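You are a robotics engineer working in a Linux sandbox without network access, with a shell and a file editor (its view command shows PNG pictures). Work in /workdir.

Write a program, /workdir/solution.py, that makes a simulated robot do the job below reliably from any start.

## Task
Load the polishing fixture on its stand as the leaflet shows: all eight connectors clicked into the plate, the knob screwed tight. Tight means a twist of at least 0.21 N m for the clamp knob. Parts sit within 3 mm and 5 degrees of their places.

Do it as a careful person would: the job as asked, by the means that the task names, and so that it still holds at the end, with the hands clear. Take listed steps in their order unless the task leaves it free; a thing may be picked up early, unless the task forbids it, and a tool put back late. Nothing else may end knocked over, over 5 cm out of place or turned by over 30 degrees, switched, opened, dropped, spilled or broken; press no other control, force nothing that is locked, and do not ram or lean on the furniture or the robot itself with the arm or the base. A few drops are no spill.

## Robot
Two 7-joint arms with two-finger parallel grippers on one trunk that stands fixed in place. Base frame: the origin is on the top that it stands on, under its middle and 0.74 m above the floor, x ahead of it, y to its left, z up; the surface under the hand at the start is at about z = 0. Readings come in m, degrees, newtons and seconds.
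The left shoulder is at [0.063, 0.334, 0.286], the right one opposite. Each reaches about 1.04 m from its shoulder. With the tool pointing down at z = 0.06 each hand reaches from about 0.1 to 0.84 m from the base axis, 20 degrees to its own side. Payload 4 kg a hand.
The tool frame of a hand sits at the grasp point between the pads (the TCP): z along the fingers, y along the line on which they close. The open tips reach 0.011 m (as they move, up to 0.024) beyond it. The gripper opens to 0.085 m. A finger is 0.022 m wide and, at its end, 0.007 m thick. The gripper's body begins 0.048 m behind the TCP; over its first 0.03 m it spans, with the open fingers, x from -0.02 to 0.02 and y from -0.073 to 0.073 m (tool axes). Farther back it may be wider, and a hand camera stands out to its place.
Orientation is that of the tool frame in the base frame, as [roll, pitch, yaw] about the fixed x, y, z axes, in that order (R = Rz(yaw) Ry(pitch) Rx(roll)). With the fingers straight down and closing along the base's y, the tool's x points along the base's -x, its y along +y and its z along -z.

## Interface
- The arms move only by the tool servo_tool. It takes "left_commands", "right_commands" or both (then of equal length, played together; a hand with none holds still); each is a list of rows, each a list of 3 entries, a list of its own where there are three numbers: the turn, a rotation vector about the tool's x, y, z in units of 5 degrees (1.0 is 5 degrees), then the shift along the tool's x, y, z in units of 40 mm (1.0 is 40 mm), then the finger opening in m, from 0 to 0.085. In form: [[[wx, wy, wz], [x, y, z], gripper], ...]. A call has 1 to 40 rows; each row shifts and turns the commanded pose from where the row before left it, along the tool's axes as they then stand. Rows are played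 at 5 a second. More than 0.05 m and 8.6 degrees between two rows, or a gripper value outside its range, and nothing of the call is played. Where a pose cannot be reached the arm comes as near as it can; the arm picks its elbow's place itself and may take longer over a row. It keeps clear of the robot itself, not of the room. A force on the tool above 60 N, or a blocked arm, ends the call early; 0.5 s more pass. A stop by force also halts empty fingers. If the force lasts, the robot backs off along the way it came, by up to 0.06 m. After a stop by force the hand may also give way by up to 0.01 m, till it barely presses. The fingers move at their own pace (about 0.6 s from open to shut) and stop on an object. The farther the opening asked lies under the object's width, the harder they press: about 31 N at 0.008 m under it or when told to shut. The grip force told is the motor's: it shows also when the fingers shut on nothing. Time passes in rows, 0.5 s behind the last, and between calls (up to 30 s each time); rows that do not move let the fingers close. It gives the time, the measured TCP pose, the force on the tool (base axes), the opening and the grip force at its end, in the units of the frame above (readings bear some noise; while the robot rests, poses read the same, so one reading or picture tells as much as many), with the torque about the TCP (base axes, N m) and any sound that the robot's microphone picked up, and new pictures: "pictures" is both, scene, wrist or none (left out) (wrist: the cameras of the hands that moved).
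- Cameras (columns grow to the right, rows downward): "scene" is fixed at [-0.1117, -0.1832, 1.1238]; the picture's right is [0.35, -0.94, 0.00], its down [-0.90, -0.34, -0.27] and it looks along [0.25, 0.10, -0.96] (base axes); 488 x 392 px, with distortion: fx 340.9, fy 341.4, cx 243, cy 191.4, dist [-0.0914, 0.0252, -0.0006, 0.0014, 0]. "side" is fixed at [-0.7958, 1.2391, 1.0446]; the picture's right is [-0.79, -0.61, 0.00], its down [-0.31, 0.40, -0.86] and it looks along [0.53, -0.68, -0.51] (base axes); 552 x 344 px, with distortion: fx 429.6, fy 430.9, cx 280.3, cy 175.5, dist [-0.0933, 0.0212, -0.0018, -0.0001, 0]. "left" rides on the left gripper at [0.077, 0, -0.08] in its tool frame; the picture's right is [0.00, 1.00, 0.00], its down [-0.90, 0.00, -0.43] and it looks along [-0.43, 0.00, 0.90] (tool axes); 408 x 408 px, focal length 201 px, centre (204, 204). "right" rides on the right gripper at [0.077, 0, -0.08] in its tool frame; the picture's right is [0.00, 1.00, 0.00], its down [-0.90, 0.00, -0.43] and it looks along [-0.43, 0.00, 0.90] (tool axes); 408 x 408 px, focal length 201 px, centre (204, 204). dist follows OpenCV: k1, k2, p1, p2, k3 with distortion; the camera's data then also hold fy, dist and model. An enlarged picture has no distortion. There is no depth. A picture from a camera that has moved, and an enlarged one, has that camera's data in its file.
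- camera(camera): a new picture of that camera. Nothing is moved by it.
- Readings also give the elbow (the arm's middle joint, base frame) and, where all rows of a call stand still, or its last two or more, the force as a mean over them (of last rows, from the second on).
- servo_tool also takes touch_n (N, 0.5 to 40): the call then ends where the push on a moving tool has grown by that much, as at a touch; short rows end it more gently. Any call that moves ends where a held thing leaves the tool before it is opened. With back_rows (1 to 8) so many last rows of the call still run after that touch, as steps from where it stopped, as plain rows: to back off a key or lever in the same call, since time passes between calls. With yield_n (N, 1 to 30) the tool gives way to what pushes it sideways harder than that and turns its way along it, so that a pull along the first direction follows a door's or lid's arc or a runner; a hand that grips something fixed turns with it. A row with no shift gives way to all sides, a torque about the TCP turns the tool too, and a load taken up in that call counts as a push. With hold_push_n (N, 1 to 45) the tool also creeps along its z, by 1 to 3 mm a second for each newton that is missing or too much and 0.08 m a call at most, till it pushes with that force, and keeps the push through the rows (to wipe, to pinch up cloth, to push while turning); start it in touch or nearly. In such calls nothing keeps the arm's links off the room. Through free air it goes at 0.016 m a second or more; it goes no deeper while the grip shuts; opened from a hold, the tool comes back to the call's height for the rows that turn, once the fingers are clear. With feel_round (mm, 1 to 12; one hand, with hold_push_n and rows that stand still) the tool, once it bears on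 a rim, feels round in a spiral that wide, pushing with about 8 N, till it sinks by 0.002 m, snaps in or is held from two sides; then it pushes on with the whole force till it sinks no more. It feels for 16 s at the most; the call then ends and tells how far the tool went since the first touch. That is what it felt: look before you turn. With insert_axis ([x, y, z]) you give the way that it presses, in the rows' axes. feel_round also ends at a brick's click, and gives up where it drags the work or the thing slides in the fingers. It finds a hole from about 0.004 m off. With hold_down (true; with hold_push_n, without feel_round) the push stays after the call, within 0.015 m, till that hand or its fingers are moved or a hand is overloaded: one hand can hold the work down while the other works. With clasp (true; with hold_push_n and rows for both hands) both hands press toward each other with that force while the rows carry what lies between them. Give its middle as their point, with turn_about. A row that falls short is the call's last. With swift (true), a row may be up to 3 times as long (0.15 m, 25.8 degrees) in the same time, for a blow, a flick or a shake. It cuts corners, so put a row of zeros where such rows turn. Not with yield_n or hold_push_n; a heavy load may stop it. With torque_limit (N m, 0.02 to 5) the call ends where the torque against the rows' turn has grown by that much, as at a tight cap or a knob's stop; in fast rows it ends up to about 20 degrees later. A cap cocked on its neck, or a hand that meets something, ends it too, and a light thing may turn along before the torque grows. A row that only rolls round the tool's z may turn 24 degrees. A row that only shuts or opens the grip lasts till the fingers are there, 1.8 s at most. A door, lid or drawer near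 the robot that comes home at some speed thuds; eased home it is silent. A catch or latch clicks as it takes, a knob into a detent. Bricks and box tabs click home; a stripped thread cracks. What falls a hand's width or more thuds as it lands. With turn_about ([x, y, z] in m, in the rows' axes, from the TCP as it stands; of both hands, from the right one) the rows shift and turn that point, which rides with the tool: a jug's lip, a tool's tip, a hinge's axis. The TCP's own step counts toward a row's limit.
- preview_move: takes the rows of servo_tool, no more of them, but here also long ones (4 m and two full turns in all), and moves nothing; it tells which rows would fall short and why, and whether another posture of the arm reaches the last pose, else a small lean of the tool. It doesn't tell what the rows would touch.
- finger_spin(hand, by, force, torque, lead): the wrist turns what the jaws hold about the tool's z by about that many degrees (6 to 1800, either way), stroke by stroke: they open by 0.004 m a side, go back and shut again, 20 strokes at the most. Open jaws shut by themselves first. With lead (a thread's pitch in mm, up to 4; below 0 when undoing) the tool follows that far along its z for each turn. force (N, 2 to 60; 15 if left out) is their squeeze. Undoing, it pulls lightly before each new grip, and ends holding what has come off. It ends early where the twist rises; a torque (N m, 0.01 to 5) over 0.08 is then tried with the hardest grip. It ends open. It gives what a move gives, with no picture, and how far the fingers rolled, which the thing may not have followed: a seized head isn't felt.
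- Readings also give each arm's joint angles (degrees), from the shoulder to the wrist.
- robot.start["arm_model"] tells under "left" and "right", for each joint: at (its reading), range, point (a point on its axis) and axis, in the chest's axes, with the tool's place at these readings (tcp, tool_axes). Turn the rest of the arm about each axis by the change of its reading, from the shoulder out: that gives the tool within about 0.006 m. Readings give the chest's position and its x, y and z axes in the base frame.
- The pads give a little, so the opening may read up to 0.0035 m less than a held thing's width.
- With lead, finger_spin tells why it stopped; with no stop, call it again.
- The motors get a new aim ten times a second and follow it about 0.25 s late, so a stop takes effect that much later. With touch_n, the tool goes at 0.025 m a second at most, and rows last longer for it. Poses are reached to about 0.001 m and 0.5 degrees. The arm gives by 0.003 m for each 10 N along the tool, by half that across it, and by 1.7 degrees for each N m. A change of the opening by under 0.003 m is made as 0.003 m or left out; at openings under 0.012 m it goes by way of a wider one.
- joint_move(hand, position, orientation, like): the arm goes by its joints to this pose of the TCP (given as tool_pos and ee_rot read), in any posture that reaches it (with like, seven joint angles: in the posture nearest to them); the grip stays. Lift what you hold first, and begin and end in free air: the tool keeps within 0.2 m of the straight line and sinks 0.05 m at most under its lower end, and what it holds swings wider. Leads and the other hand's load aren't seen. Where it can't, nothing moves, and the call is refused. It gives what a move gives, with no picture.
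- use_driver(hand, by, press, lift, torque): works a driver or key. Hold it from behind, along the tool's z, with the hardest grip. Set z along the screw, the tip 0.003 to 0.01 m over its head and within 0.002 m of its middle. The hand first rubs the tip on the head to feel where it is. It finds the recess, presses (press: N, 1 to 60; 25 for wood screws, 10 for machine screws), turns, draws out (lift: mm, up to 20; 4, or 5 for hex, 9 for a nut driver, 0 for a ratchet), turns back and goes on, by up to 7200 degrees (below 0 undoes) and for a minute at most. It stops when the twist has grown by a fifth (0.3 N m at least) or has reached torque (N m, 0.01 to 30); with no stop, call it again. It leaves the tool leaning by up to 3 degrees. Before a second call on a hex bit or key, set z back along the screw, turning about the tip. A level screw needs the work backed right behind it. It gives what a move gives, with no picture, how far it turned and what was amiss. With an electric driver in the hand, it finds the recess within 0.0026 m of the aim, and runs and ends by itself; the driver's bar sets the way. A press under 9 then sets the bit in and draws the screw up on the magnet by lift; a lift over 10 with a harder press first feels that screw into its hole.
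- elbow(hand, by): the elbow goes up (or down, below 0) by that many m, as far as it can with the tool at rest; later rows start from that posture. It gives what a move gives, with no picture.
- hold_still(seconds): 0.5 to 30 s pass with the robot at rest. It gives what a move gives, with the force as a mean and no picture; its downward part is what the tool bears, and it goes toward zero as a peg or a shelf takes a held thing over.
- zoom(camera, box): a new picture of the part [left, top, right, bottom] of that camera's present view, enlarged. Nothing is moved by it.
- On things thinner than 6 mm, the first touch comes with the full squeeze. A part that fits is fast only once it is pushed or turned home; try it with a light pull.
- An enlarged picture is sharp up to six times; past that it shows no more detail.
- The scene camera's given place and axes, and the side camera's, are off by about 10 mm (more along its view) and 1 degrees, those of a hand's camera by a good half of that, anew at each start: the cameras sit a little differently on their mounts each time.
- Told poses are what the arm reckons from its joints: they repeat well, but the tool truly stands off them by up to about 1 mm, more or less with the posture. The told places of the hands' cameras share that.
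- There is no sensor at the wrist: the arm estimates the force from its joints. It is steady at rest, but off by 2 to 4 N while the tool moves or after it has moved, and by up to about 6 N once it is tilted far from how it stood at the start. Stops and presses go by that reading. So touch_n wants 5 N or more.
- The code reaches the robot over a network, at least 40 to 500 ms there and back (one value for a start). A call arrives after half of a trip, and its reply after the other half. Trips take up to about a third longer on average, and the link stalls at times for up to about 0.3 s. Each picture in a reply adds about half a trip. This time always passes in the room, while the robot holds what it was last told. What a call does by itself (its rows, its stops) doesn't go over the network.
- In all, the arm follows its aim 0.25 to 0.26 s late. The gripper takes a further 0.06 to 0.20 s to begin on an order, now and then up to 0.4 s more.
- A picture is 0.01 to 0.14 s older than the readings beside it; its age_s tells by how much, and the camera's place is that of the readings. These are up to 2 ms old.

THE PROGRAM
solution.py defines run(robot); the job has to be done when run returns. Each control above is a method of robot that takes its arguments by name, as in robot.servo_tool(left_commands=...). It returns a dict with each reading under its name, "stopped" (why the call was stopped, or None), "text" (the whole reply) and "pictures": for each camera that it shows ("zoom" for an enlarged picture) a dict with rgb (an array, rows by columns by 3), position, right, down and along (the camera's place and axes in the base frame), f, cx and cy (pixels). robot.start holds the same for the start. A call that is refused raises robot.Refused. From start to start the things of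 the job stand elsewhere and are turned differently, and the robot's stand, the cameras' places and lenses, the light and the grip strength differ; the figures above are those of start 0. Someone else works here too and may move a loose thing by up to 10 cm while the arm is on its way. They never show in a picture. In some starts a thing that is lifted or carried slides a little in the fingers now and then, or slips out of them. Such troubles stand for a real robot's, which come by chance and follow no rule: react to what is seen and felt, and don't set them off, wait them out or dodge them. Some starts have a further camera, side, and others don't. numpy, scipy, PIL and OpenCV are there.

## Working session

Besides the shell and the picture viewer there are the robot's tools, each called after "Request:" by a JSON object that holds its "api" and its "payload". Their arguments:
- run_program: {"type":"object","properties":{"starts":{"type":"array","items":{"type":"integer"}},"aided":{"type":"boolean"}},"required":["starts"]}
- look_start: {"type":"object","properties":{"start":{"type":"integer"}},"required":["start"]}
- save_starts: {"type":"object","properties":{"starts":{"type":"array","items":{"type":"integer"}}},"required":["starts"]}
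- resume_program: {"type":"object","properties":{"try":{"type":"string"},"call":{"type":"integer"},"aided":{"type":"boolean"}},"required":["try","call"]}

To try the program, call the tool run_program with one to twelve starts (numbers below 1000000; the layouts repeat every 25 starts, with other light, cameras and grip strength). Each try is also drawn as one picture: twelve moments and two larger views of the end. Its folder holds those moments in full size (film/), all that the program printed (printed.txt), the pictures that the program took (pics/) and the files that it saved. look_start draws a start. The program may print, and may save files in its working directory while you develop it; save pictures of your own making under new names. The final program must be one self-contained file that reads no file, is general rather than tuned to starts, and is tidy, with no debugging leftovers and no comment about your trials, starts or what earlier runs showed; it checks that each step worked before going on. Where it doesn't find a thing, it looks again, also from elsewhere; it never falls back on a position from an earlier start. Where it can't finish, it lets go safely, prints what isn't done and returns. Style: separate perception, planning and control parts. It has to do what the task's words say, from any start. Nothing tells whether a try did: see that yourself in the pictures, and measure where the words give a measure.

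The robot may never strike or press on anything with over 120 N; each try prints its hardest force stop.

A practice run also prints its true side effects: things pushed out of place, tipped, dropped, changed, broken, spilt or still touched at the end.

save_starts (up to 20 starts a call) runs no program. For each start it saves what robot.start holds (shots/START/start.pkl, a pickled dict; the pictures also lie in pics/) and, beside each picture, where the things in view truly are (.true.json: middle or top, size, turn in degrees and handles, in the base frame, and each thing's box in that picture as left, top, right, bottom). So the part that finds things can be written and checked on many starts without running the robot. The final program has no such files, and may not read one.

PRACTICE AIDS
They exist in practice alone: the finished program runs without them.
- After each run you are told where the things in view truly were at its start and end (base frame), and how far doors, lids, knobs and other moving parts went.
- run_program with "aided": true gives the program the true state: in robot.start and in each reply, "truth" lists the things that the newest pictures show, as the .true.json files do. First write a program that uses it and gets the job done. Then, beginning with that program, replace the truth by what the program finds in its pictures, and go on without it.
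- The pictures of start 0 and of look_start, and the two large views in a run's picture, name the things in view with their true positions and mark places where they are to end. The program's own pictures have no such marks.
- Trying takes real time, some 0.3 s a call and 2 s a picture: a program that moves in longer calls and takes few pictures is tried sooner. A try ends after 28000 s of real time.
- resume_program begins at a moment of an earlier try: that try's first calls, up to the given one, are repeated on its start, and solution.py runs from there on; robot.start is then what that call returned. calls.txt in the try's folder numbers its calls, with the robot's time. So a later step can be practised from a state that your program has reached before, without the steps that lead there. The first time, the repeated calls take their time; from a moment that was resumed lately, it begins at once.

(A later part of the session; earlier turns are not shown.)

```bash
cd /workdir; cat src/i_job.py
```

```text
# ======================================================================================================
# The job
# ======================================================================================================

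STACK = {PLATE: 0.030, GUIDE: 0.058, LARGE_RING: 0.0865, SMALL_RING: 0.1005, KNOB: 0.1145}
BENCH_MIDDLE = (0.25, -0.05)
SEARCH_SPOTS = np.array([(x, y, 0) for x in (0.3, 0.05, 0.52) for y in (-0.1, 0.15, -0.35, 0.4, -0.58)])
STRAY = 0.13
SURE, SURE_ASKEW = 0.5, 0.65


class Lookout:
    """Keeps the world up to date by taking views."""

    def __init__(self, robot, world, pilot):
        self.world, self.pilot, self.arms = world, pilot, pilot.planner.arms
        self.scene, self.glimpses = Camera(robot, "scene"), []

    def is_free(self, pose, seeker):
        """Whether nothing else that is known lies at this place."""
        others = [thing for thing in self.world.things if thing is not seeker and thing.carrier is None]
        return not any(thing.kind.covers(apply(inverse(thing.pose), pose[:3, 3])) for thing in others)

    def over_things(self, pose):
        """The heights of those points along a loose connector that are over some thing."""
        axis = apply(pose, np.outer((4, 27, 48), UP) * MM)
        return [point[2] for point in axis if not self.is_free(frame(point), None)]

    def can_rest(self, pose):
        """Whether a loose connector can rest like this: raised over some thing, or on the mat beside all things."""
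        heights = self.over_things(pose)
        return min(heights) > 7 * MM if heights else lowest_of(pose) < 4 * MM

    def search(self, camera, table, thing):
        """The pose at which an enlarged view confirms the thing on this map, or None."""
        for guess in table.guesses(thing.kind, 4, 0.5):
            if self.is_free(guess, thing):
                fit = fit_on_table(camera.look(apply(guess, thing.kind.hull(15))), thing.kind, guess, any_yaw=True)
                if fit.score > SURE and fit.seen > 0.5:
                    return fit.pose if thing.place is None else turned_like(fit.pose, thing.pose, thing.kind.period)
        return None

    def search_askew(self, camera, thing):
        """The pose of a round part that rests on something near where it was lost, or None."""
        kind, near = thing.kind, upright(*thing.pose[:2, 3], 0, yaw_of(thing.pose))
        view = camera.look(apply(near, ring_points(STRAY + kind.radius, 0.02)))
        guess = fit_askew(view, kind, shifted(near, STACK[kind] * UP), STRAY).pose
        fit = fit_askew(camera.look(apply(guess, kind.hull(15))), kind, guess, 8 * MM)
        return fit.pose if fit.score > SURE_ASKEW and fit.seen > 0.7 else None

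    def without_other_blue(self, view, thing):
        for connector in self.world.all(CONNECTOR):
            if connector is not thing:
                view.hide(apply(connector.pose, CONNECTOR.hull(3)))
        view.hide(apply(self.world.one(LEAFLET).pose, LEAFLET.outline.points))
        return view

    def search_connector(self, camera, thing):
        """The pose of a connector near where it was lost, or None. It takes this view and one from elsewhere."""
        spot = bluest_spot(self.without_other_blue(camera.look(), thing), thing.pose, 1.5 * STRAY)
        view = self.without_other_blue(camera.look(spot + ring_points(0.06, 0)), thing)
        others = [other for other in self.glimpses[-3:] if np.linalg.norm(view.eye - other.eye) > 0.04]
        self.glimpses.append(view)
        fits = [fit_silhouette([view, other], spot, self.can_rest) for other in others]
        fit = max(fits, key=lambda fit: fit.score, default=None)
        if fit is None or fit.score < max(SURE, 0.72 * fit.seen):
            return None
        afloat = 0 if self.over_things(fit.pose) else lowest_of(fit.pose)
        pose = at_height(view.eye, fit.pose, fit.pose[2, 3] - afloat)
        return pose if lean_of(pose) > FALLEN_LEAN else turned_like(pose, thing.pose, 90)

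    def scan(self, camera, centre, reach):
        """Look for the lost things by their footprints on the mat."""
        table = TableMap(camera.look(), centre, reach)
        for thing in [thing for thing in self.world.lost if thing.kind is not CONNECTOR]:
            pose = self.search(camera, table, thing)
            if pose is not None:
                self.world.find(thing, pose)

    def scan_closely(self, camera, centre):
        """Look for the things that were lost near this point: in their places after all, or astray."""
        seen_before = [thing for thing in self.world.lost if thing.place is not None]
        for thing in [thing for thing in seen_before if apart(thing.pose, frame(centre)) < 0.3]:
            search = self.search_connector if thing.kind is CONNECTOR else self.search_askew
            if thing.carrier and self.is_there(camera, thing):
                self.world.find(thing, thing.pose, thing.carrier)
            elif thing.kind is not HOLDER and (pose := search(camera, thing)) is not None:
                self.world.find(thing, pose)

    def learn_bench(self):
        """Register the scene camera on the things found so far; then it shows leaflet, mat and partition."""
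        if not self.world.things:
            return
        self.scene.mount = self.scene.told
        drift, score = find_drift(self.scene.look(), [(thing.kind, thing.pose) for thing in self.world.things])
        if score < 0.4:
            return
        self.scene.mount = drift @ self.scene.told
        self.scan(self.scene, BENCH_MIDDLE, 0.7)
        view, stand = self.scene.look(), self.world.one(STAND)
        leaflet = max((fit_leaflet([view], guess, 20) for guess in guess_leaflet(view)), key=lambda fit: fit.score)
        if stand and leaflet.score > SURE_ASKEW:
            self.world.things.append(Thing(LEAFLET, leaflet.pose))
            self.world.mat = mat_corners(view)
            self.world.partition = find_partition(self.world.mat, bench_frame(stand.pose, leaflet.pose), leaflet.pose)

    def survey(self):
        """Find everything on the bench. Fingers that don't stand out against their background are turned to another."""
        self.world.lost += [Thing(kind, None) for kind in (STAND, HOLDER, HOLDER, *STACK)]
        for arm in self.arms:
            for _ in range(4):
                if arm.camera.calibrate():
                    break
                arm.move(arm.aim @ upright(0, 0, 0, -20 * np.sign(arm.joints[6])))
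            self.scan(arm.camera, BENCH_MIDDLE, 0.6)
        self.learn_bench()
        self.seek()
        for holder in self.world.all(HOLDER):
            self.world.things += [Thing(CONNECTOR, frame((spot + 8 * UP) * MM), holder) for spot in SLOT_SPOTS]

    def look_from_above(self):
        for arm in self.arms:
            self.pilot.rest(arm)
        if self.world.partition is None:
            self.learn_bench()
        else:
            self.scan(self.scene, BENCH_MIDDLE, 0.7)

    def look_down_on(self, spot):
        viewpoint = self.pilot.planner.viewpoint(spot, self.pilot.busy, [view.eye for view in self.glimpses])
        if viewpoint:
            arm, joints = viewpoint
            self.pilot.travel(arm, joints)
            self.scan(arm.camera, spot, 0.3)
            self.scan_closely(arm.camera, spot)
            if self.world.partition is None:
                self.learn_bench()

    def seek(self):
        """Look for what is lost: around where it was, then with the scene camera, then from one place after another."""
        self.glimpses.clear()
        last = [thing.pose[:3, 3] * (1, 1, 0) for thing in self.world.lost if thing.place is not None]
        close = [spot + offset for spot in last for offset in ((0, 0, 0), *ring_points(0.08, 0, 3))]
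        looks = [*[partial(self.look_down_on, spot) for spot in close], self.look_from_above,
                 *[partial(self.look_down_on, spot) for spot in SEARCH_SPOTS]]
        for look in looks:
            if not self.world.missing():
                return
            try:
                look()
            except Setback as setback:
                print(f"While looking around, {setback}.")
        if self.world.missing():
            raise Failure(f"the {self.world.missing().name} isn't found")

    def track(self, view, thing):
        """Correct the place of a thing that should be where it was; tells whether it is, or None if it is hidden."""
        height = 0 if thing.carrier is None else STACK[thing.kind]
        pose = thing.pose if thing.kind is CONNECTOR else upright(*thing.pose[:2, 3], height, yaw_of(thing.pose))
        fit = fit_on_table(view, thing.kind, pose)
        if fit.seen < 0.12 and not view.shows(view.project(apply(pose, thing.kind.hull()))).all():
            return None
        if thing.carrier is None and thing.kind.is_round and fit.score < SURE_ASKEW:
            askew = fit_askew(view, thing.kind, thing.pose, 6 * MM)
            fit = askew if askew.score > max(SURE_ASKEW, fit.score + 0.2) else fit
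        if fit.score > SURE - 0.05:
            thing.put(fit.pose, thing.carrier)
        return fit.score > SURE - 0.05

    def is_there(self, camera, thing):
        """Whether an enlarged view shows the thing in its place; None if it is hidden."""
        view = camera.look(apply(thing.pose, thing.kind.hull(10)))
        if thing.kind is not CONNECTOR:
            return self.track(view, thing)
        return (thing.carrier or self.track(view, thing)) and shows_connector(view, thing.pose)

    def miss(self, thing):
        self.world.lose(thing)
        raise Setback(f"the {thing.kind.name} isn't seen in its place")

    def check_around(self, arm, centre):
        """Follow the loose things near the hand that somebody has moved; tells whether there were any."""
        view, moved = arm.camera.look(), False
        for thing in self.world.on(None):
            if thing.kind not in (STAND, LEAFLET, CONNECTOR) and apart(thing.pose, centre) < 0.25:
                in_sight = np.mean(view.shows(view.project(apply(thing.pose, thing.kind.hull())))) > 0.5
                if in_sight and fit_on_table(view, thing.kind, thing.pose).score < 0.4:
                    pose = self.search(arm.camera, TableMap(view, thing.pose[:2, 3], STRAY + thing.kind.radius), thing)
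                    if pose is not None:
                        moved |= apart(pose, thing.pose) > 8 * MM
                        thing.put(pose)
        return moved

    def check_part(self, arm, part):
        """Measure a part that is about to be taken; a connector in a holder is measured by that."""
        thing = part.carrier or part
        view = arm.camera.look(apply(thing.pose, thing.kind.hull(10)))
        view.hide(MAST_BRACKET)
        if is_fallen(part):
            fit = Silhouettes([self.without_other_blue(view, part)]).fit(part.pose, LEVEL)
            part.put(fit.pose if fit.score > max(SURE, 0.72 * fit.seen) else part.pose)
        elif not self.track(view, thing):
            self.miss(thing)
        if part.kind is CONNECTOR and shows_connector(view, part.pose) is False:
            self.miss(part)

    def check_hold(self, arm, part, seat, leeway):
        """Measure the held part in the fingers, and what it is to be set on; tells whether the part has slid."""
        anchor = seat.carrier
        points = [apply(part.pose, part.kind.hull(12)), *([apply(anchor.pose, anchor.kind.hull(5))] if anchor else [])]
        view = arm.camera.look(np.vstack(points))
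        fit = fit_held(view, part.kind, part.pose, leeway)
        measured = fit.pose if fit.score > 0.35 else part.pose
        slid = has_slid(part.pose, measured) and (part.kind is not CONNECTOR or leeway is ANY_SLIDE)
        part.put(measured, arm)
        view.hide(apply(part.pose, part.kind.hull(2)))
        if anchor and self.track(view, anchor) is False and part.kind is CONNECTOR:
            raise Setback(f"the {anchor.kind.name} isn't seen in its place")
        return slid


ENTRIES = {PLATE: 0.010, CONNECTOR: 0.010, GUIDE: 0.067, LARGE_RING: 0.0385, SMALL_RING: 0.0245, KNOB: 0.0105}
CLEAR_HEIGHT, SEATED, ON_RIM = 0.17, 2.5 * MM, 7.5 * MM
TOUCH, DRAG_FORCE, WIGGLES = 9, 6, (2, -2, 4, -4, 0)
PUSH_FORCES, PUSH_LEANS = range(13, 50, 4), (0.14, 0.22, 0.08)
KNOB_LEAD, KNOB_TURNS, KNOB_TORQUE = 1.25, 6, 0.38


def tool_over(part, seat, height):
    """The tool's pose that holds the part this high over the seat, turned the nearest way that fits."""
    return shifted(turned_like(seat.pose, part.pose, part.kind.period), height * UP) @ inverse(part.place)


class Handler:
    """Takes parts and sets them down."""

    def __init__(self, world, pilot, lookout):
        self.world, self.pilot, self.lookout = world, pilot, lookout
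        self.held, self.grasp, self.height_in_doubt = None, None, False

    def descend(self, arm, stance, way):
        """Follow the way down but for its last pose, once the arm is known to reach that."""
        if not arm.can_reach(*way):
            arm.shunned.append(stance.joints)
            raise Setback(f"the {arm.side} arm can't come down in this posture")
        arm.move(*way[:-1])

    @contextmanager
    def hovering(self, arm, stance):
        """Bring the fingers just over a part and measure it; they rise again afterwards. Gives the way down."""
        part, grasp = stance.target, stance.grasp.pose
        self.pilot.travel(arm, stance.joints)
        if self.lookout.check_around(arm, part.pose):
            raise Setback("something was moved")
        self.lookout.check_part(arm, part)
        near = max(0.07 - part.pose[2, 3], (part.kind.size[2] + 8) * MM) - GRIPS[part.kind].tips * MM
        arm.opening = stance.grasp.opening
        above = shifted(part.pose @ grasp, rise_over(part.pose) * UP)
        self.descend(arm, stance, [above, shifted(part.pose @ grasp, near * UP), part.pose @ grasp])
        try:
            self.lookout.check_part(arm, part)
            yield shifted(part.pose @ grasp, near * UP), part.pose @ grasp
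        finally:
            arm.rise_to(above[2, 3])

    def pick(self, arm, stance):
        with self.hovering(arm, stance) as (near, goal):
            arm.move(near, goal, step=0.005, touch_n=TOUCH)
            if arm.pose[2, 3] > goal[2, 3] + 2.5 * MM:
                raise Setback(f"the fingers met something beside the {stance.target.kind.name}")
            self.close_on(arm, stance.target, stance.grasp)

    def drag(self, arm, stance, end):
        """Draw a lying connector along under the shut fingers. It has to be looked for afterwards."""
        part = stance.target
        with self.hovering(arm, stance) as (near, goal):
            arm.move(near, shifted(goal, 12 * MM * UP), step=0.005, touch_n=TOUCH)
            self.world.lose(part)
            if arm.stopped or abs(self.sink(arm, goal, DRAG_FORCE, 2 * MM)) > 6 * MM or not arm.stopped:
                raise Setback("the fingers don't come to bear on the connector")
            arm.press(arm.aim, -DRAG_FORCE * UP)
            arm.move(shifted(arm.aim, (end.pose - part.pose)[:3, 3]), step=0.004, touch_n=3 * DRAG_FORCE)
            part.put(end.pose)

    def close_on(self, arm, part, grasp):
        """A fallen connector is taken just above what it lies on, and the fingers' gap tells which way round it is."""
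        fallen = is_fallen(part)
        if fallen:
            arm.sink(7 * MM, TOUCH, 2 * MM)
            arm.rise_to(arm.pose[2, 3] + MM + finger_reach(grasp.width) - finger_reach(grasp.opening))
        arm.set_fingers(0.0)
        if abs(arm.gap - grasp.width) > 4 * MM:
            arm.set_fingers(grasp.opening)
            if fallen:
                self.world.lose(part)
            raise Setback(f"the fingers didn't close on the {part.kind.name}")
        self.height_in_doubt = part.carrier is None and part.pose[2, 3] > 2 * MM
        part.put(part.pose, arm)
        part.place[1, 3] -= apply(part.place, part.kind.size[2] * MM / 2 * UP)[1]
        if fallen and (arm.gap > 8.4 * MM) != (abs(part.place[1, 0]) > 0.7):
            part.place = part.place @ upright(0, 0, 0, 90)
        self.held, self.grasp = part, grasp

    def let_go(self, arm):
        """Open the fingers; gives the part that was in them."""
        part, self.held = self.held, None
        part.put(part.pose)
        arm.set_fingers(self.grasp.opening)
        return part

    def check_grip(self, arm):
        if self.held and arm.gap < 2 * MM:
            part = self.let_go(arm)
            self.world.lose(part)
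            arm.rise_to(CLEAR_HEIGHT)
            raise Setback(f"the {part.kind.name} slipped out")

    def check_hold(self, arm, seat, leeway):
        """A connector is easily mixed up with others behind it, so its slide is confirmed from higher up."""
        self.check_grip(arm)
        part, held_at, start = self.held, self.held.place, arm.aim
        slid = self.lookout.check_hold(arm, part, seat, leeway)
        if slid and part.kind is CONNECTOR:
            part.place = held_at
            arm.move(shifted(start, 0.04 * UP))
            slid = self.lookout.check_hold(arm, part, seat, leeway)
            arm.move(start)
        if slid:
            self.height_in_doubt = True
            raise Setback(f"the {part.kind.name} has slid in the fingers")

    def place(self, arm, stance):
        part, seat = self.held, stance.target
        self.check_grip(arm)
        self.pilot.travel(arm, stance.joints)
        self.check_hold(arm, seat, ANY_SLIDE)
        if seat.carrier is None:
            seat.put(turned_like(seat.pose, part.pose, 0))
        entry = ENTRIES[part.kind] if seat.carrier else 0.0
        above = tool_over(part, seat, rise_over(seat.pose))
        self.descend(arm, stance, [above, tool_over(part, seat, entry + 14 * MM), tool_over(part, seat, 0)])
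        try:
            self.check_hold(arm, seat, STEADY)
            if part.kind is CONNECTOR and seat.carrier and self.height_in_doubt:
                self.gauge(arm, seat)
            goal = tool_over(part, seat, 0)
            arm.move(tool_over(part, seat, entry + 7 * MM), step=0.005)
            if seat.carrier is None:
                self.sink(arm, shifted(goal, -10 * MM * UP), TOUCH)
            elif part.kind is CONNECTOR:
                self.click_in(arm, seat, goal)
            elif part.kind is KNOB:
                self.screw_on(arm, goal)
            else:
                self.lower(arm, goal)
            self.let_go(arm).put(seat.pose, seat.carrier)
        except Failure:
            self.let_go(arm)
            raise
        finally:
            arm.rise_to(above[2, 3])
        if self.lookout.is_there(arm.camera, part) is False:
            self.lookout.miss(part)

    def sink(self, arm, goal, force, step=4 * MM):
        """Go straight down until the force is felt or the goal is passed; gives the height left."""
        arm.sink(arm.aim[2, 3] - goal[2, 3] + 5 * MM, force, step)
        self.check_grip(arm)
        return arm.pose[2, 3] - goal[2, 3]

    def gauge(self, arm, seat):
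        """Touch the connector on the rim of its socket, to learn how low it hangs in the fingers."""
        part, hover, rim = self.held, arm.aim, seat.pose[2, 3] + ENTRIES[CONNECTOR]
        arm.move(shifted(tool_over(part, seat, 22 * MM), 4 * MM * hover[:3, 1]), step=0.005)
        self.sink(arm, tool_over(part, seat, 5 * MM), TOUCH - 2)
        if not arm.stopped:
            raise Setback("the connector doesn't touch its socket")
        part.put(at_height(arm.camera.pose[:3, 3], part.pose, rim), arm)
        arm.rise_to(tool_over(part, seat, 22 * MM)[2, 3])
        self.lookout.check_hold(arm, part, seat, AT_KNOWN_HEIGHT)
        self.height_in_doubt = False

    def lower(self, arm, goal):
        """A part that stalls on its way down is tried turned a little to either side, and then felt in."""
        part, left = self.held, self.sink(arm, goal, TOUCH)
        for twist in WIGGLES:
            if left > SEATED and part.kind.period:
                turned = goal @ part.place @ upright(0, 0, 0, twist) @ inverse(part.place)
                arm.rise_to(arm.pose[2, 3] + 3 * MM)
                arm.move(shifted(turned, (left + 3 * MM) * UP))
                left = self.sink(arm, goal, TOUCH)
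        if left > SEATED:
            arm.feel_in(TOUCH)
            if self.sink(arm, goal, TOUCH + 3) > SEATED:
                raise Setback(f"the {part.kind.name} doesn't go down")

    def find_socket(self, arm, goal):
        """Feeling round carries the tool on past the socket and cocks the connector, so it comes halfway back."""
        on_rim = arm.pose[2, 3]
        arm.feel_in(TOUCH)
        if "snap" in arm.heard:
            return
        if on_rim - arm.pose[2, 3] < 3 * MM:
            self.height_in_doubt = True
            raise Setback("the connector doesn't find its socket")
        arm.move(shifted(arm.aim, (goal - arm.aim)[:3, 3] * (0.5, 0.5, 0)))

    def click_in(self, arm, seat, goal):
        """Only the click tells that a connector is home. The push leans inwards, so that the plate doesn't tip."""
        arm.heard = ""
        if self.sink(arm, goal, TOUCH - 1, 2.5 * MM) > ON_RIM and "snap" not in arm.heard:
            self.find_socket(arm, goal)
        if "snap" in arm.heard:
            return arm.rise_to(arm.pose[2, 3])
        inward, touching = unit((seat.carrier.pose - seat.pose)[:3, 3] * (1, 1, 0)), arm.aim
        for lean in PUSH_LEANS:
            self.push_home(arm, lean * inward - UP)
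            if "snap" in arm.heard:
                return
            arm.set_fingers(self.grasp.opening)
            arm.move(touching)
            arm.set_fingers(0.0)
            self.check_grip(arm)
        raise Failure("a connector doesn't click")

    def push_home(self, arm, way):
        """Push harder and harder until the click is heard, or the fingers stray or slide; then ease off."""
        touching, start = arm.aim, arm.pose
        for force in PUSH_FORCES:
            arm.press(touching, force * way)
            astray = apart(arm.pose, start) > 2.2 * MM or start[2, 3] - arm.pose[2, 3] > 7 * MM
            if "snap" in arm.heard or arm.stopped or astray:
                break
        arm.move(shifted(touching, (arm.pose[2, 3] - start[2, 3]) * UP), step=0.004)

    def screw_on(self, arm, goal):
        """The knob is tight once the twist rises to the torque at the thread's end; if it jams early, it is undone."""
        if self.sink(arm, goal, 6) > (KNOB_TURNS * KNOB_LEAD + 2) * MM:
            arm.feel_in(TOUCH)
        turned = 0
        for _ in range(8):
            turned += arm.spin(1800, force=15, torque=KNOB_TORQUE, lead=KNOB_LEAD)
            if "rose to the torque" in (arm.stopped or ""):
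                if turned > 360 * KNOB_TURNS / 2:
                    return
                arm.spin(-turned - 180, force=30, lead=-KNOB_LEAD)
                turned = 0
        raise Failure("the clamp knob doesn't come tight")

    def put_down(self, arm):
        """Set the held part down on the nearest free spot, whichever way up it is."""
        arm.rise_to(CLEAR_HEIGHT)
        for spot in self.pilot.planner.free_spots(self.held.kind, self.held.pose)[:1]:
            arm.move(shifted(arm.aim, (spot.pose - self.held.pose)[:3, 3] * (1, 1, 0)), touch_n=TOUCH)
        arm.sink(arm.aim[2, 3], TOUCH, 4 * MM)
        self.let_go(arm)
        arm.rise_to(CLEAR_HEIGHT)


STEP_NAMES = ("the plate on its stand", "the far four connectors", "the near four connectors", "the boot guide",
              "the large ring weight", "the small ring weight", "the clamp knob")


@dataclass
class Step:
    """A step of the leaflet: its parts, and the seats that they go into."""
    parts: list
    seats: list

    def open_ends(self):
        """The parts and the seats that are still to be joined."""
        pairs = [(part, seat) for part in self.parts for seat in self.seats
                 if part.carrier is seat.carrier and apart(part.pose, seat.pose) < 10 * MM]
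        joined = [one for pair in pairs for one in pair]
        return [part for part in self.parts if part not in joined], [seat for seat in self.seats if seat not in joined]


def leaflet_steps(world):
    """The steps that STEP_NAMES lists. A seated plate has the axes of the stand."""
    stand, plate, guide = world.one(STAND), world.one(PLATE), world.one(GUIDE)
    bench = inverse(bench_frame(stand.pose, world.one(LEAFLET).pose))
    far, near = sorted(world.all(HOLDER), key=lambda holder: -(bench @ holder.pose)[1, 3])

    def sockets(side):
        spots = [spot for spot in (SOCKET_SPOTS + 3 * UP) * MM if side * apply(bench @ stand.pose, spot)[1] > 0]
        return [Thing(CONNECTOR, frame(spot), plate) for spot in spots]

    def stacking(kind, carrier):
        return Step([world.one(kind)], [Thing(kind, frame((STACK[kind] - STACK.get(carrier.kind, 0)) * UP), carrier)])

    return [stacking(PLATE, stand), Step(world.on(far), sockets(1)), Step(world.on(near), sockets(-1)),
            stacking(GUIDE, plate), *[stacking(kind, guide) for kind in (LARGE_RING, SMALL_RING, KNOB)]]


MOST_TRIES = 30


class Job:
    def __init__(self, robot):
        self.world, self.arms = World(), [Arm(robot, side) for side in ("left", "right")]
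        self.planner = Planner(self.world, self.arms)
        self.pilot = Pilot(self.planner)
        self.lookout = Lookout(robot, self.world, self.pilot)
        self.handler = Handler(self.world, self.pilot, self.lookout)
        self.steps_done = 0

    def bring_held(self, seats):
        """Bring the held part into one of the seats, or else to a free spot."""
        arm, part = self.pilot.busy, self.handler.held
        self.handler.check_grip(arm)
        stance = self.planner.onward(arm, part, self.handler.grasp, seats)
        if not stance:
            self.pilot.forget()
            raise Setback(f"there is no place for the {part.kind.name}")
        self.handler.place(arm, stance)

    def bring_one(self, parts, seats):
        """Bring one of the parts into one of the seats, or to a free spot on its way there."""
        transfer = self.planner.next_transfer(parts, seats, self.pilot.busy)
        if not transfer:
            self.pilot.forget()
            for part in filter(is_fallen, parts):
                self.world.lose(part)
            raise Setback(f"no grasp brings the {parts[0].kind.name} on")
        try:
            if not transfer.pick.grasp.width:
                return self.handler.drag(transfer.arm, transfer.pick, transfer.place.target)
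            self.handler.pick(transfer.arm, transfer.pick)
        except Setback:
            transfer.arm.shunned.append(transfer.pick.joints)
            raise
        self.handler.place(transfer.arm, transfer.place)

    def work_through(self, step):
        tries = 0
        while (ends := step.open_ends())[1]:
            try:
                self.bring_held(ends[1]) if self.handler.held else self.bring_one(*ends)
            except Setback as setback:
                print(f"Setback: {setback}.")
            self.lookout.seek()
            tries += 1
            if len(step.open_ends()[1]) < len(ends[1]):
                tries = 0
                self.pilot.forget()
            elif tries > MOST_TRIES:
                raise Failure("too many setbacks in a row")

    def work(self):
        self.lookout.survey()
        for step in leaflet_steps(self.world):
            self.work_through(step)
            self.steps_done += 1

    def stand_down(self):
        """Set down what is still held, and take the hands out of the way."""
        self.pilot.forget()
        for tries_left in reversed(range(5)):
            try:
                if self.handler.held:
                    self.bring_held([]) if tries_left > 1 else self.handler.put_down(self.pilot.busy)
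                for arm in self.arms:
                    self.pilot.rest(arm)
                return
            except Setback as setback:
                print(f"While standing down, {setback}.")


def run(robot):
    job = Job(robot)
    try:
        job.work()
    except Exception as failure:
        print(f"Stopped ({type(failure).__name__}): {failure}.")
    job.stand_down()
    left = STEP_NAMES[job.steps_done:]
    print(f"Not done: {', '.join(left)}." if left else "The fixture is loaded and the knob is tight.")
```

```bash
cd /workdir; sed -n 286,412p runs/044_start28/debug.txt | cut -c1-210
```

```text
[328 t525] PRINT Setback: the connector slipped out.
[329 t527]   joint r  [ 321.4 -307.8  195.4] F[-0.2  0.2 -0.6] g16.8 dq1 q[  3.   3.  -1. 127.   0.  50. -64.]   
[333 t530]   joint r  [ 261.5 -456.7  318.1] F[ 1.  -0.9  0.1] g16.8 dq1 q[-27.  -8.  21. 113. -12.  79. -69.]   
[336 t530]   silh#122,119 mid[ 294.19 -292.53   27.5 ] lean0 dir0 s0.88/1.00
[336 t530] PICK connector right (90, (-15, 6)) c1 [ 294.62 -291.24   -1.9 ]
[337 t536]   joint r  [ 295.4 -290.6  186.8] F[-1.3  0.5  0.5] g16.8 dq1 q[ -5.   9.  -1. 125. -12.  58. -35.]   
[339 t536]   fit#124 connector [ 292.94 -292.21   -1.9 ] d[-1.68 -0.97  0.  ] y-134.4 s0.49/1.00
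[341 t538]   servo r  [ 292.9 -292.4   96.6] F[-1.2 -0.2 -0.1] g16.8   
[342 t538]   fit#125 connector [ 293.08 -292.04   -1.9 ] d[0.13 0.17 0.  ] y-134.4 s0.55/1.00
[343 t542]   servo r {'touch_n': 9} [ 293.4 -292.4   40.8] F[-0.5  1.4  1.2] g16.8   
[344 t543]   servo r  [ 293.4 -292.4   40.9] F[-0.3  1.4  1.2] g8.1   
[345 t545]   servo r  [ 293.  -292.5  187.2] F[-1.2  2.6 -1. ] g8.1   
[345 t545] PLACE connector right (90, (-15, 6)) c1 [299.1  -18.52  33.83] 
[346 t548]   joint r  [299.2 -17.4 187.2] F[-0.8  1.7 -0.6] g8.1 dq2 q[ 32.  28. -18.  98.  -3.  66. -47.]   
[347 t548]   held#126 connector d[-0.7   0.43  0.19] r[ 0.15  0.   -0.03] s0.63/0.65 at [298.07 -17.64 144.4 ]
[347 t548]   fit#126 polishing plate [253.7   -0.59  30.79] d[-1.   -0.33  0.79] y90.1 s0.92/0.97
[349 t550]   servo r  [299.1 -18.3 100.8] F[-0.8  2.4  0.4] g8.1   
[350 t550]   held#127 connector d[ 0.08  0.1  -0.02] r[-0.3  -0.    0.11] s0.56/0.65 at [298.13 -18.99  58.  ]
[350 t550]   fit#127 polishing plate [253.95  -0.46  30.98] d[0.24 0.13 0.98] y90.2 s0.91/0.65
[351 t552]   servo r  [299.5 -18.2  94.5] F[-0.6  2.3 -1.1] g8.1   
[352 t553]   servo r {'touch_n': 8} [299.9 -17.8  84.9] F[-0.8  0.3  1.1] g8.1 TOUCH  
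[353 t562]   servo r {'hold_push_n': 9, 'feel_round': 3} [298.1 -19.6  83.6] F[-1.5  3.   1. ] g8.1 it sank and bears again, or is held from two sides ['the right tool went since the first touch: [-0.0013, -0.0
[354 t565]   servo r  [298.4 -19.6 186.7] F[ 0.5  0.6 -0.6] g8.1   
[354 t565] PRINT Setback: the connector doesn't find its socket.
[354 t565] PLACE connector right (90, (-15, 6)) c1 [298.35 -18.7   33.98] 
[355 t565]   held#128 connector d[ 0.33  0.09 -0.09] r[-0.08 -0.   -0.01] s0.44/0.66 at [297.4  -19.61 143.9 ]
[355 t565]   fit#128 polishing plate [254.74  -0.83  30.98] d[ 0.8  -0.37  0.98] y90.0 s0.91/0.97
[357 t568]   servo r  [300.1 -18.9 100.6] F[-0.5  1.1 -0.7] g8.1   
[358 t568]   held#129 connector d[-0.05  0.05  0.01] r[-0.23  0.    0.09] s0.54/0.65 at [299.34 -19.29  57.8 ]
[358 t568]   fit#129 polishing plate [255.2   -0.71  30.66] d[0.45 0.12 0.66] y90.1 s0.90/0.64
[359 t569]   servo r  [300.5 -23.3  98. ] F[0.4 1.1 0.6] g8.1   
[360 t571]   servo r {'touch_n': 7} [301.  -22.5  84.4] F[-0.4 -0.4  1.1] g8.1 TOUCH  
[361 t572]   servo r  [300.6 -22.5  96.7] F[-1.6  0.9 -0.6] g8.1   
[362 t572]   held#130 connector d[-0.44  0.09  0.27] r[ 0.12 -1.5  -0.01] s0.51/0.63 at [301.53 -22.98  55.81]
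[362 t572]   fit#130 polishing plate [254.97  -0.71  30.7 ] d[-0.22  0.    0.7 ] y90.1 s0.88/0.61
[363 t573]   servo r  [297.7 -18.5  92. ] F[-1.3  1.5  0. ] g8.1   
[364 t575]   servo r {'touch_n': 8} [298.1 -18.2  84. ] F[0.4 0.3 1.7] g8.1 TOUCH  
[365 t584]   servo r {'hold_push_n': 9, 'feel_round': 3} [297.  -19.4  82.5] F[0.  1.2 0.9] g8.1 it sank and bears again, or is held from two sides ['the right tool went since the first touch: [-0.0012, -0.0013
[366 t586]   servo r  [296.9 -19.4 187.8] F[ 0.2  1.2 -1.5] g8.1   
[366 t586] PRINT Setback: the connector doesn't find its socket.
[366 t586] PLACE connector right (90, (-15, 6)) c3 [299.35 -19.    33.7 ] 
[367 t587]   joint r  [297.9 -18.2 186.1] F[-0.9  0.2  0.3] g8.1 dq0 q[ 31.  27. -20.  99.  -2.  64. -49.]   
[368 t587]   held#131 connector d[ 0.71  0.   -1.37] r[-0.15  1.5   0.07] s0.62/0.62 at [300.91 -18.75 146.42]
[368 t587]   fit#131 polishing plate [254.91  -0.78  30.72] d[-0.06 -0.07  0.72] y89.9 s0.92/0.95
[370 t590]   servo r  [297.2 -19.   96.9] F[-2.2  1.1  0.3] g8.1   
[371 t590]   held#132 connector d[ 0.2   0.04 -0.05] r[-0.1   0.    0.07] s0.54/0.62 at [299.31 -19.39  57.15]
[371 t590]   fit#132 polishing plate [255.08  -0.65  30.84] d[0.17 0.13 0.84] y90.0 s0.91/0.64
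[372 t591]   servo r  [297.1 -22.2  95.7] F[-0.8 -0.7 -1.3] g8.1   
[373 t592]   servo r {'touch_n': 7} [297.1 -22.4  84.1] F[-2.2  0.2  0.8] g8.1 TOUCH  
[374 t593]   servo r  [297.3 -22.2  96.5] F[-1.2  0.4 -0.1] g8.1   
[375 t593]   held#133 connector d[ 0.18  0.01 -0.23] r[-0.14  1.5   0.08] s0.54/0.62 at [299.09 -22.61  56.41]
[375 t593]   fit#133 polishing plate [255.15  -0.67  30.83] d[ 0.07 -0.01  0.83] y90.0 s0.93/0.63
[376 t594]   servo r  [298.4 -18.7  91. ] F[-0.3  1.3  0.8] g8.1   
[377 t596]   servo r {'touch_n': 8} [298.3 -18.7  83. ] F[-1.   0.8 -0.2] g8.1 TOUCH  
[378 t606]   servo r {'hold_push_n': 9, 'feel_round': 3} [295.3 -20.3  81.9] F[ 0.8  1.5 -1.6] g8.1 it sank and bears again, or is held from two sides ['the right tool went since the first touch: [-0.0032, -0.0
[379 t608]   servo r  [295.2 -20.4 185. ] F[-1.6  0.1 -0.5] g8.1   
[379 t608] PRINT Setback: the connector doesn't find its socket.
[379 t608] PLACE connector right (90, (-15, 6)) c3 [299.48 -19.06  33.83] 
[380 t608]   held#134 connector d[ 2.46  0.01 -1.78] r[-0.07  4.5  -0.01] s0.56/0.62 at [299.76 -20.44 145.98]
[380 t608]   fit#134 polishing plate [254.05  -0.42  30.93] d[-1.1   0.25  0.93] y89.3 s0.93/0.96
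[381 t609]   servo r  [295.2 -21.  225.3] F[-0.7  0.5  1. ] g8.1   
[382 t609]   held#135 connector d[ 2.77 -0.05 -2.1 ] r[ 0.15  6.   -0.05] s0.54/0.62 at [300.14 -21.05 186.5 ]
[382 t609]   fit#135 polishing plate [253.97  -0.65  30.73] d[-0.08 -0.23  0.73] y89.3 s0.94/1.03
[383 t611]   servo r  [295.2 -20.3 184.5] F[ 0.3  1.1 -0.4] g8.1   
[383 t611] PRINT Setback: the connector has slid in the fingers.
[383 t611] PLACE connector right (90, (-15, 6)) c0 [ 240.14 -140.35    0.  ] STAGE
[384 t613]   joint r  [ 241.  -139.7  184.2] F[-1.2  1.6 -1.5] g8.1 dq0 q[ 32.  18.  -0. 116. -13.  66. -25.]   
[385 t613]   held#136 connector d[-0.02 -0.    0.01] r[ 0.09  0.   -0.02] s0.49/0.58 at [ 240.81 -140.14  145.09]
[387 t616]   servo r  [ 239.5 -139.8   53.4] F[-1.5  1.9  0.1] g8.1   
[388 t616]   held#137 connector d[-0.03 -0.02  0.01] r[ 0.08  0.   -0.01] s0.49/0.58 at [ 239.21 -140.22   14.29]
[389 t617]   servo r  [ 240.  -139.5   46.3] F[-1.1  0.1  0.7] g8.1   
[390 t618]   servo r {'touch_n': 9} [ 241.  -139.1   39.6] F[-1.8  1.9  0.2] g8.1 TOUCH  
[391 t620]   servo r  [ 239.9 -139.3   39.8] F[-1.3  1.8 -0.7] g16.8   
[392 t622]   servo r  [ 240.5 -139.7  184.4] F[-1.5  1.2 -1.2] g16.8   
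[393 t622]   fit#138 connector [ 240.87 -139.83   -0.  ] d[ 0.73  0.51 -0.  ] y-90.6 s0.55/1.00
[393 t622] PICK connector right (90, (0, 0)) c2 [ 240.87 -139.83   -0.  ]
[394 t626]   joint r  [ 240.8 -139.6  186.1] F[1.2 1.6 0.4] g16.8 dq3 q[  7.   6. -42. 127.   6.  48. -54.]   
[396 t626]   fit#140 connector [ 241.4  -139.97   -0.  ] d[ 0.53 -0.14 -0.  ] y-90.7 s0.59/1.00
[398 t628]   servo r  [ 240.8 -139.5   94.9] F[0.6 0.4 0.7] g16.8   
[399 t628]   fit#141 connector [ 241.37 -139.8     0.  ] d[-0.03  0.18  0.  ] y-90.6 s0.52/1.00
[400 t631]   servo r {'touch_n': 9} [ 241.8 -139.5   40.8] F[ 0.1 -0.9  0.3] g16.8   
[401 t632]   servo r  [ 241.4 -139.6   41.6] F[1.3 1.4 2.2] g8.1   
[402 t634]   servo r  [ 241.2 -139.5  186. ] F[ 0.2  0.2 -0.2] g8.1   
[402 t634] PLACE connector right (90, (0, 0)) c4 [298.09 -19.55  33.73] 
[403 t636]   joint r  [298.2 -18.7 185.7] F[ 2.   0.5 -0.5] g8.1 dq1 q[ 20.  26. -46. 106.  22.  57. -76.]   
[404 t636]   held#142 connector d[ 0.16 -0.51  0.  ] r[ 0.02  0.   -0.03] s0.48/0.47 at [298.27 -18.34 144.1 ]
[404 t636]   fit#142 polishing plate [254.16  -0.42  30.82] d[0.19 0.23 0.82] y89.5 s0.96/0.82
[406 t639]   servo r  [298.  -19.7  99. ] F[1.1 0.4 0.3] g8.1   
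[407 t639]   held#143 connector d[ 0.04 -0.08  0.  ] r[ 0.08  0.   -0.03] s0.50/0.49 at [298.11 -19.26  57.4 ]
[407 t639]   fit#143 polishing plate [254.34  -0.46  30.49] d[ 0.18 -0.04  0.49] y89.3 s0.95/0.52
[408 t640]   servo r  [298.3 -20.1  92.2] F[-0.5  2.1  1.1] g8.1   
[409 t642]   servo r {'touch_n': 8} [298.9 -19.7  84.9] F[1.  1.1 1.6] g8.1 TOUCH  
[410 t659]   servo r {'hold_push_n': 9, 'feel_round': 3} [298.7 -21.1  82.1] F[4.5 0.3 9.6] g8.1  ['the right tool went since the first touch: [-0.0002, -0.0017, -0.0025]'] 
[411 t661]   servo r  [296.2 -20.7 182.4] F[2.6 0.2 0.9] g8.1   
[411 t661] PRINT Setback: the connector doesn't find its socket.
[411 t661] PLACE connector right (90, (0, 0)) c5 [298.47 -19.34  33.49] 
[412 t662]   joint r  [298.4 -20.2 186.6] F[ 0.9  0.5 -0.2] g8.1 dq2 q[ 21.  25. -43. 106.  20.  56. -73.]   
[413 t662]   held#144 connector d[-2.38  0.13 -2.56] r[ 0.01 -4.5   0.  ] s0.48/0.40 at [296.12 -19.71 147.56]
[413 t662]   fit#144 polishing plate [254.43  -0.73  30.6 ] d[ 0.09 -0.27  0.6 ] y88.5 s0.95/0.83
[414 t664]   servo r  [298.  -20.  227.1] F[-1.8  0.1  0.7] g8.1   
[415 t664]   held#145 connector d[-2.31  0.01 -2.56] r[-0.04 -4.5   0.01] s0.50/0.42 at [295.8  -19.4  188.06]
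[415 t664]   fit#145 polishing plate [254.23  -0.76  30.88] d[-0.2  -0.03  0.88] y88.5 s0.98/0.96
[416 t665]   servo r  [297.6 -19.8 187. ] F[-1.1 -0.1  1.9] g8.1   
[416 t665] PRINT Setback: the connector has slid in the fingers.
[416 t665] PLACE connector right (90, (0, 0)) c11 [298.08 -20.29  33.88] 
[417 t666]   joint r  [296.7 -21.1 184.4] F[0.7 1.6 1.7] g8.1 dq2 q[ 21.  25. -47. 109.  28.  55. -83.]   
[418 t666]   held#146 connector d[-0.09  0.12 -0.01] r[ 0.02  0.   -0.  ] s0.52/0.40 at [297.55 -20.73 145.31]
[418 t666]   fit#146 polishing plate [254.52  -0.68  30.58] d[0.3  0.08 0.58] y88.5 s0.96/0.75
[420 t669]   servo r  [297.2 -20.9  96.8] F[0.3 0.8 1.2] g8.1   
[421 t669]   held#147 connector d[ 0.15 -0.03  0.01] r[-0.03 -0.    0.01] s0.48/0.42 at [298.2  -20.43  57.71]
[421 t669]   fit#147 polishing plate [254.95  -0.45  30.85] d[0.43 0.24 0.85] y88.5 s0.95/0.48
[422 t670]   servo r  [298.1 -24.4  94.9] F[0.3 0.4 0. ] g8.1   
[423 t671]   servo r {'touch_n': 7} [297.7 -23.9  82.5] F[-1.5 -0.3  3.2] g8.1 TOUCH  
[424 t672]   servo r  [297.4 -24.6  94.3] F[-0.1 -0.9  1.2] g8.1   
[425 t672]   held#148 connector d[ 0.11 -0.04  0.01] r[-0.1   1.5   0.03] s0.52/0.42 at [298.79 -24.11  55.66]
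[425 t672]   fit#148 polishing plate [254.73  -0.37  30.77] d[-0.23  0.08  0.77] y88.5 s0.94/0.44
[426 t674]   servo r  [298.3 -20.3  89.5] F[0.  0.9 1.6] g8.1   
[427 t675]   servo r {'touch_n': 8} [298.8 -19.8  81.6] F[0.9 1.9 1.7] g8.1 TOUCH  
[428 t684]   servo r {'hold_push_n': 9, 'feel_round': 3} [301.2 -21.2  80.9] F[-0.4 -0.2  1.8] g8.1 it sank and bears again, or is held from two sides ['the right tool went since the first touch: [0.0023, -0.00
[429 t686]   servo r  [301.3 -20.7 184.4] F[-0.2  1.4 -0.3] g8.1   
[429 t686] PRINT Setback: the connector doesn't find its socket.
[429 t686] PLACE connector right (90, (0, 0)) c9 [298.59 -19.87  33.77] 
[430 t686]   held#149 connector d[-2.74  0.15  0.09] r[-0.03 -7.5   0.11] s0.55/0.35 at [298.67 -19.34 145.53]
[430 t686]   fit#149 polishing plate [254.49  -0.75  30.96] d[-0.24 -0.37  0.96] y88.8 s0.96/0.75
[431 t688]   servo r  [301.4 -21.4 224.5] F[0.3 1.9 1.3] g8.1   
[432 t688]   held#150 connector d[-2.62  0.01  0.1 ] r[ 0.05 -7.5   0.07] s0.53/0.35 at [298.95 -19.91 185.63]
[432 t688]   fit#150 polishing plate [254.58  -0.89  30.75] d[ 0.09 -0.14  0.75] y88.9 s0.96/0.87
```

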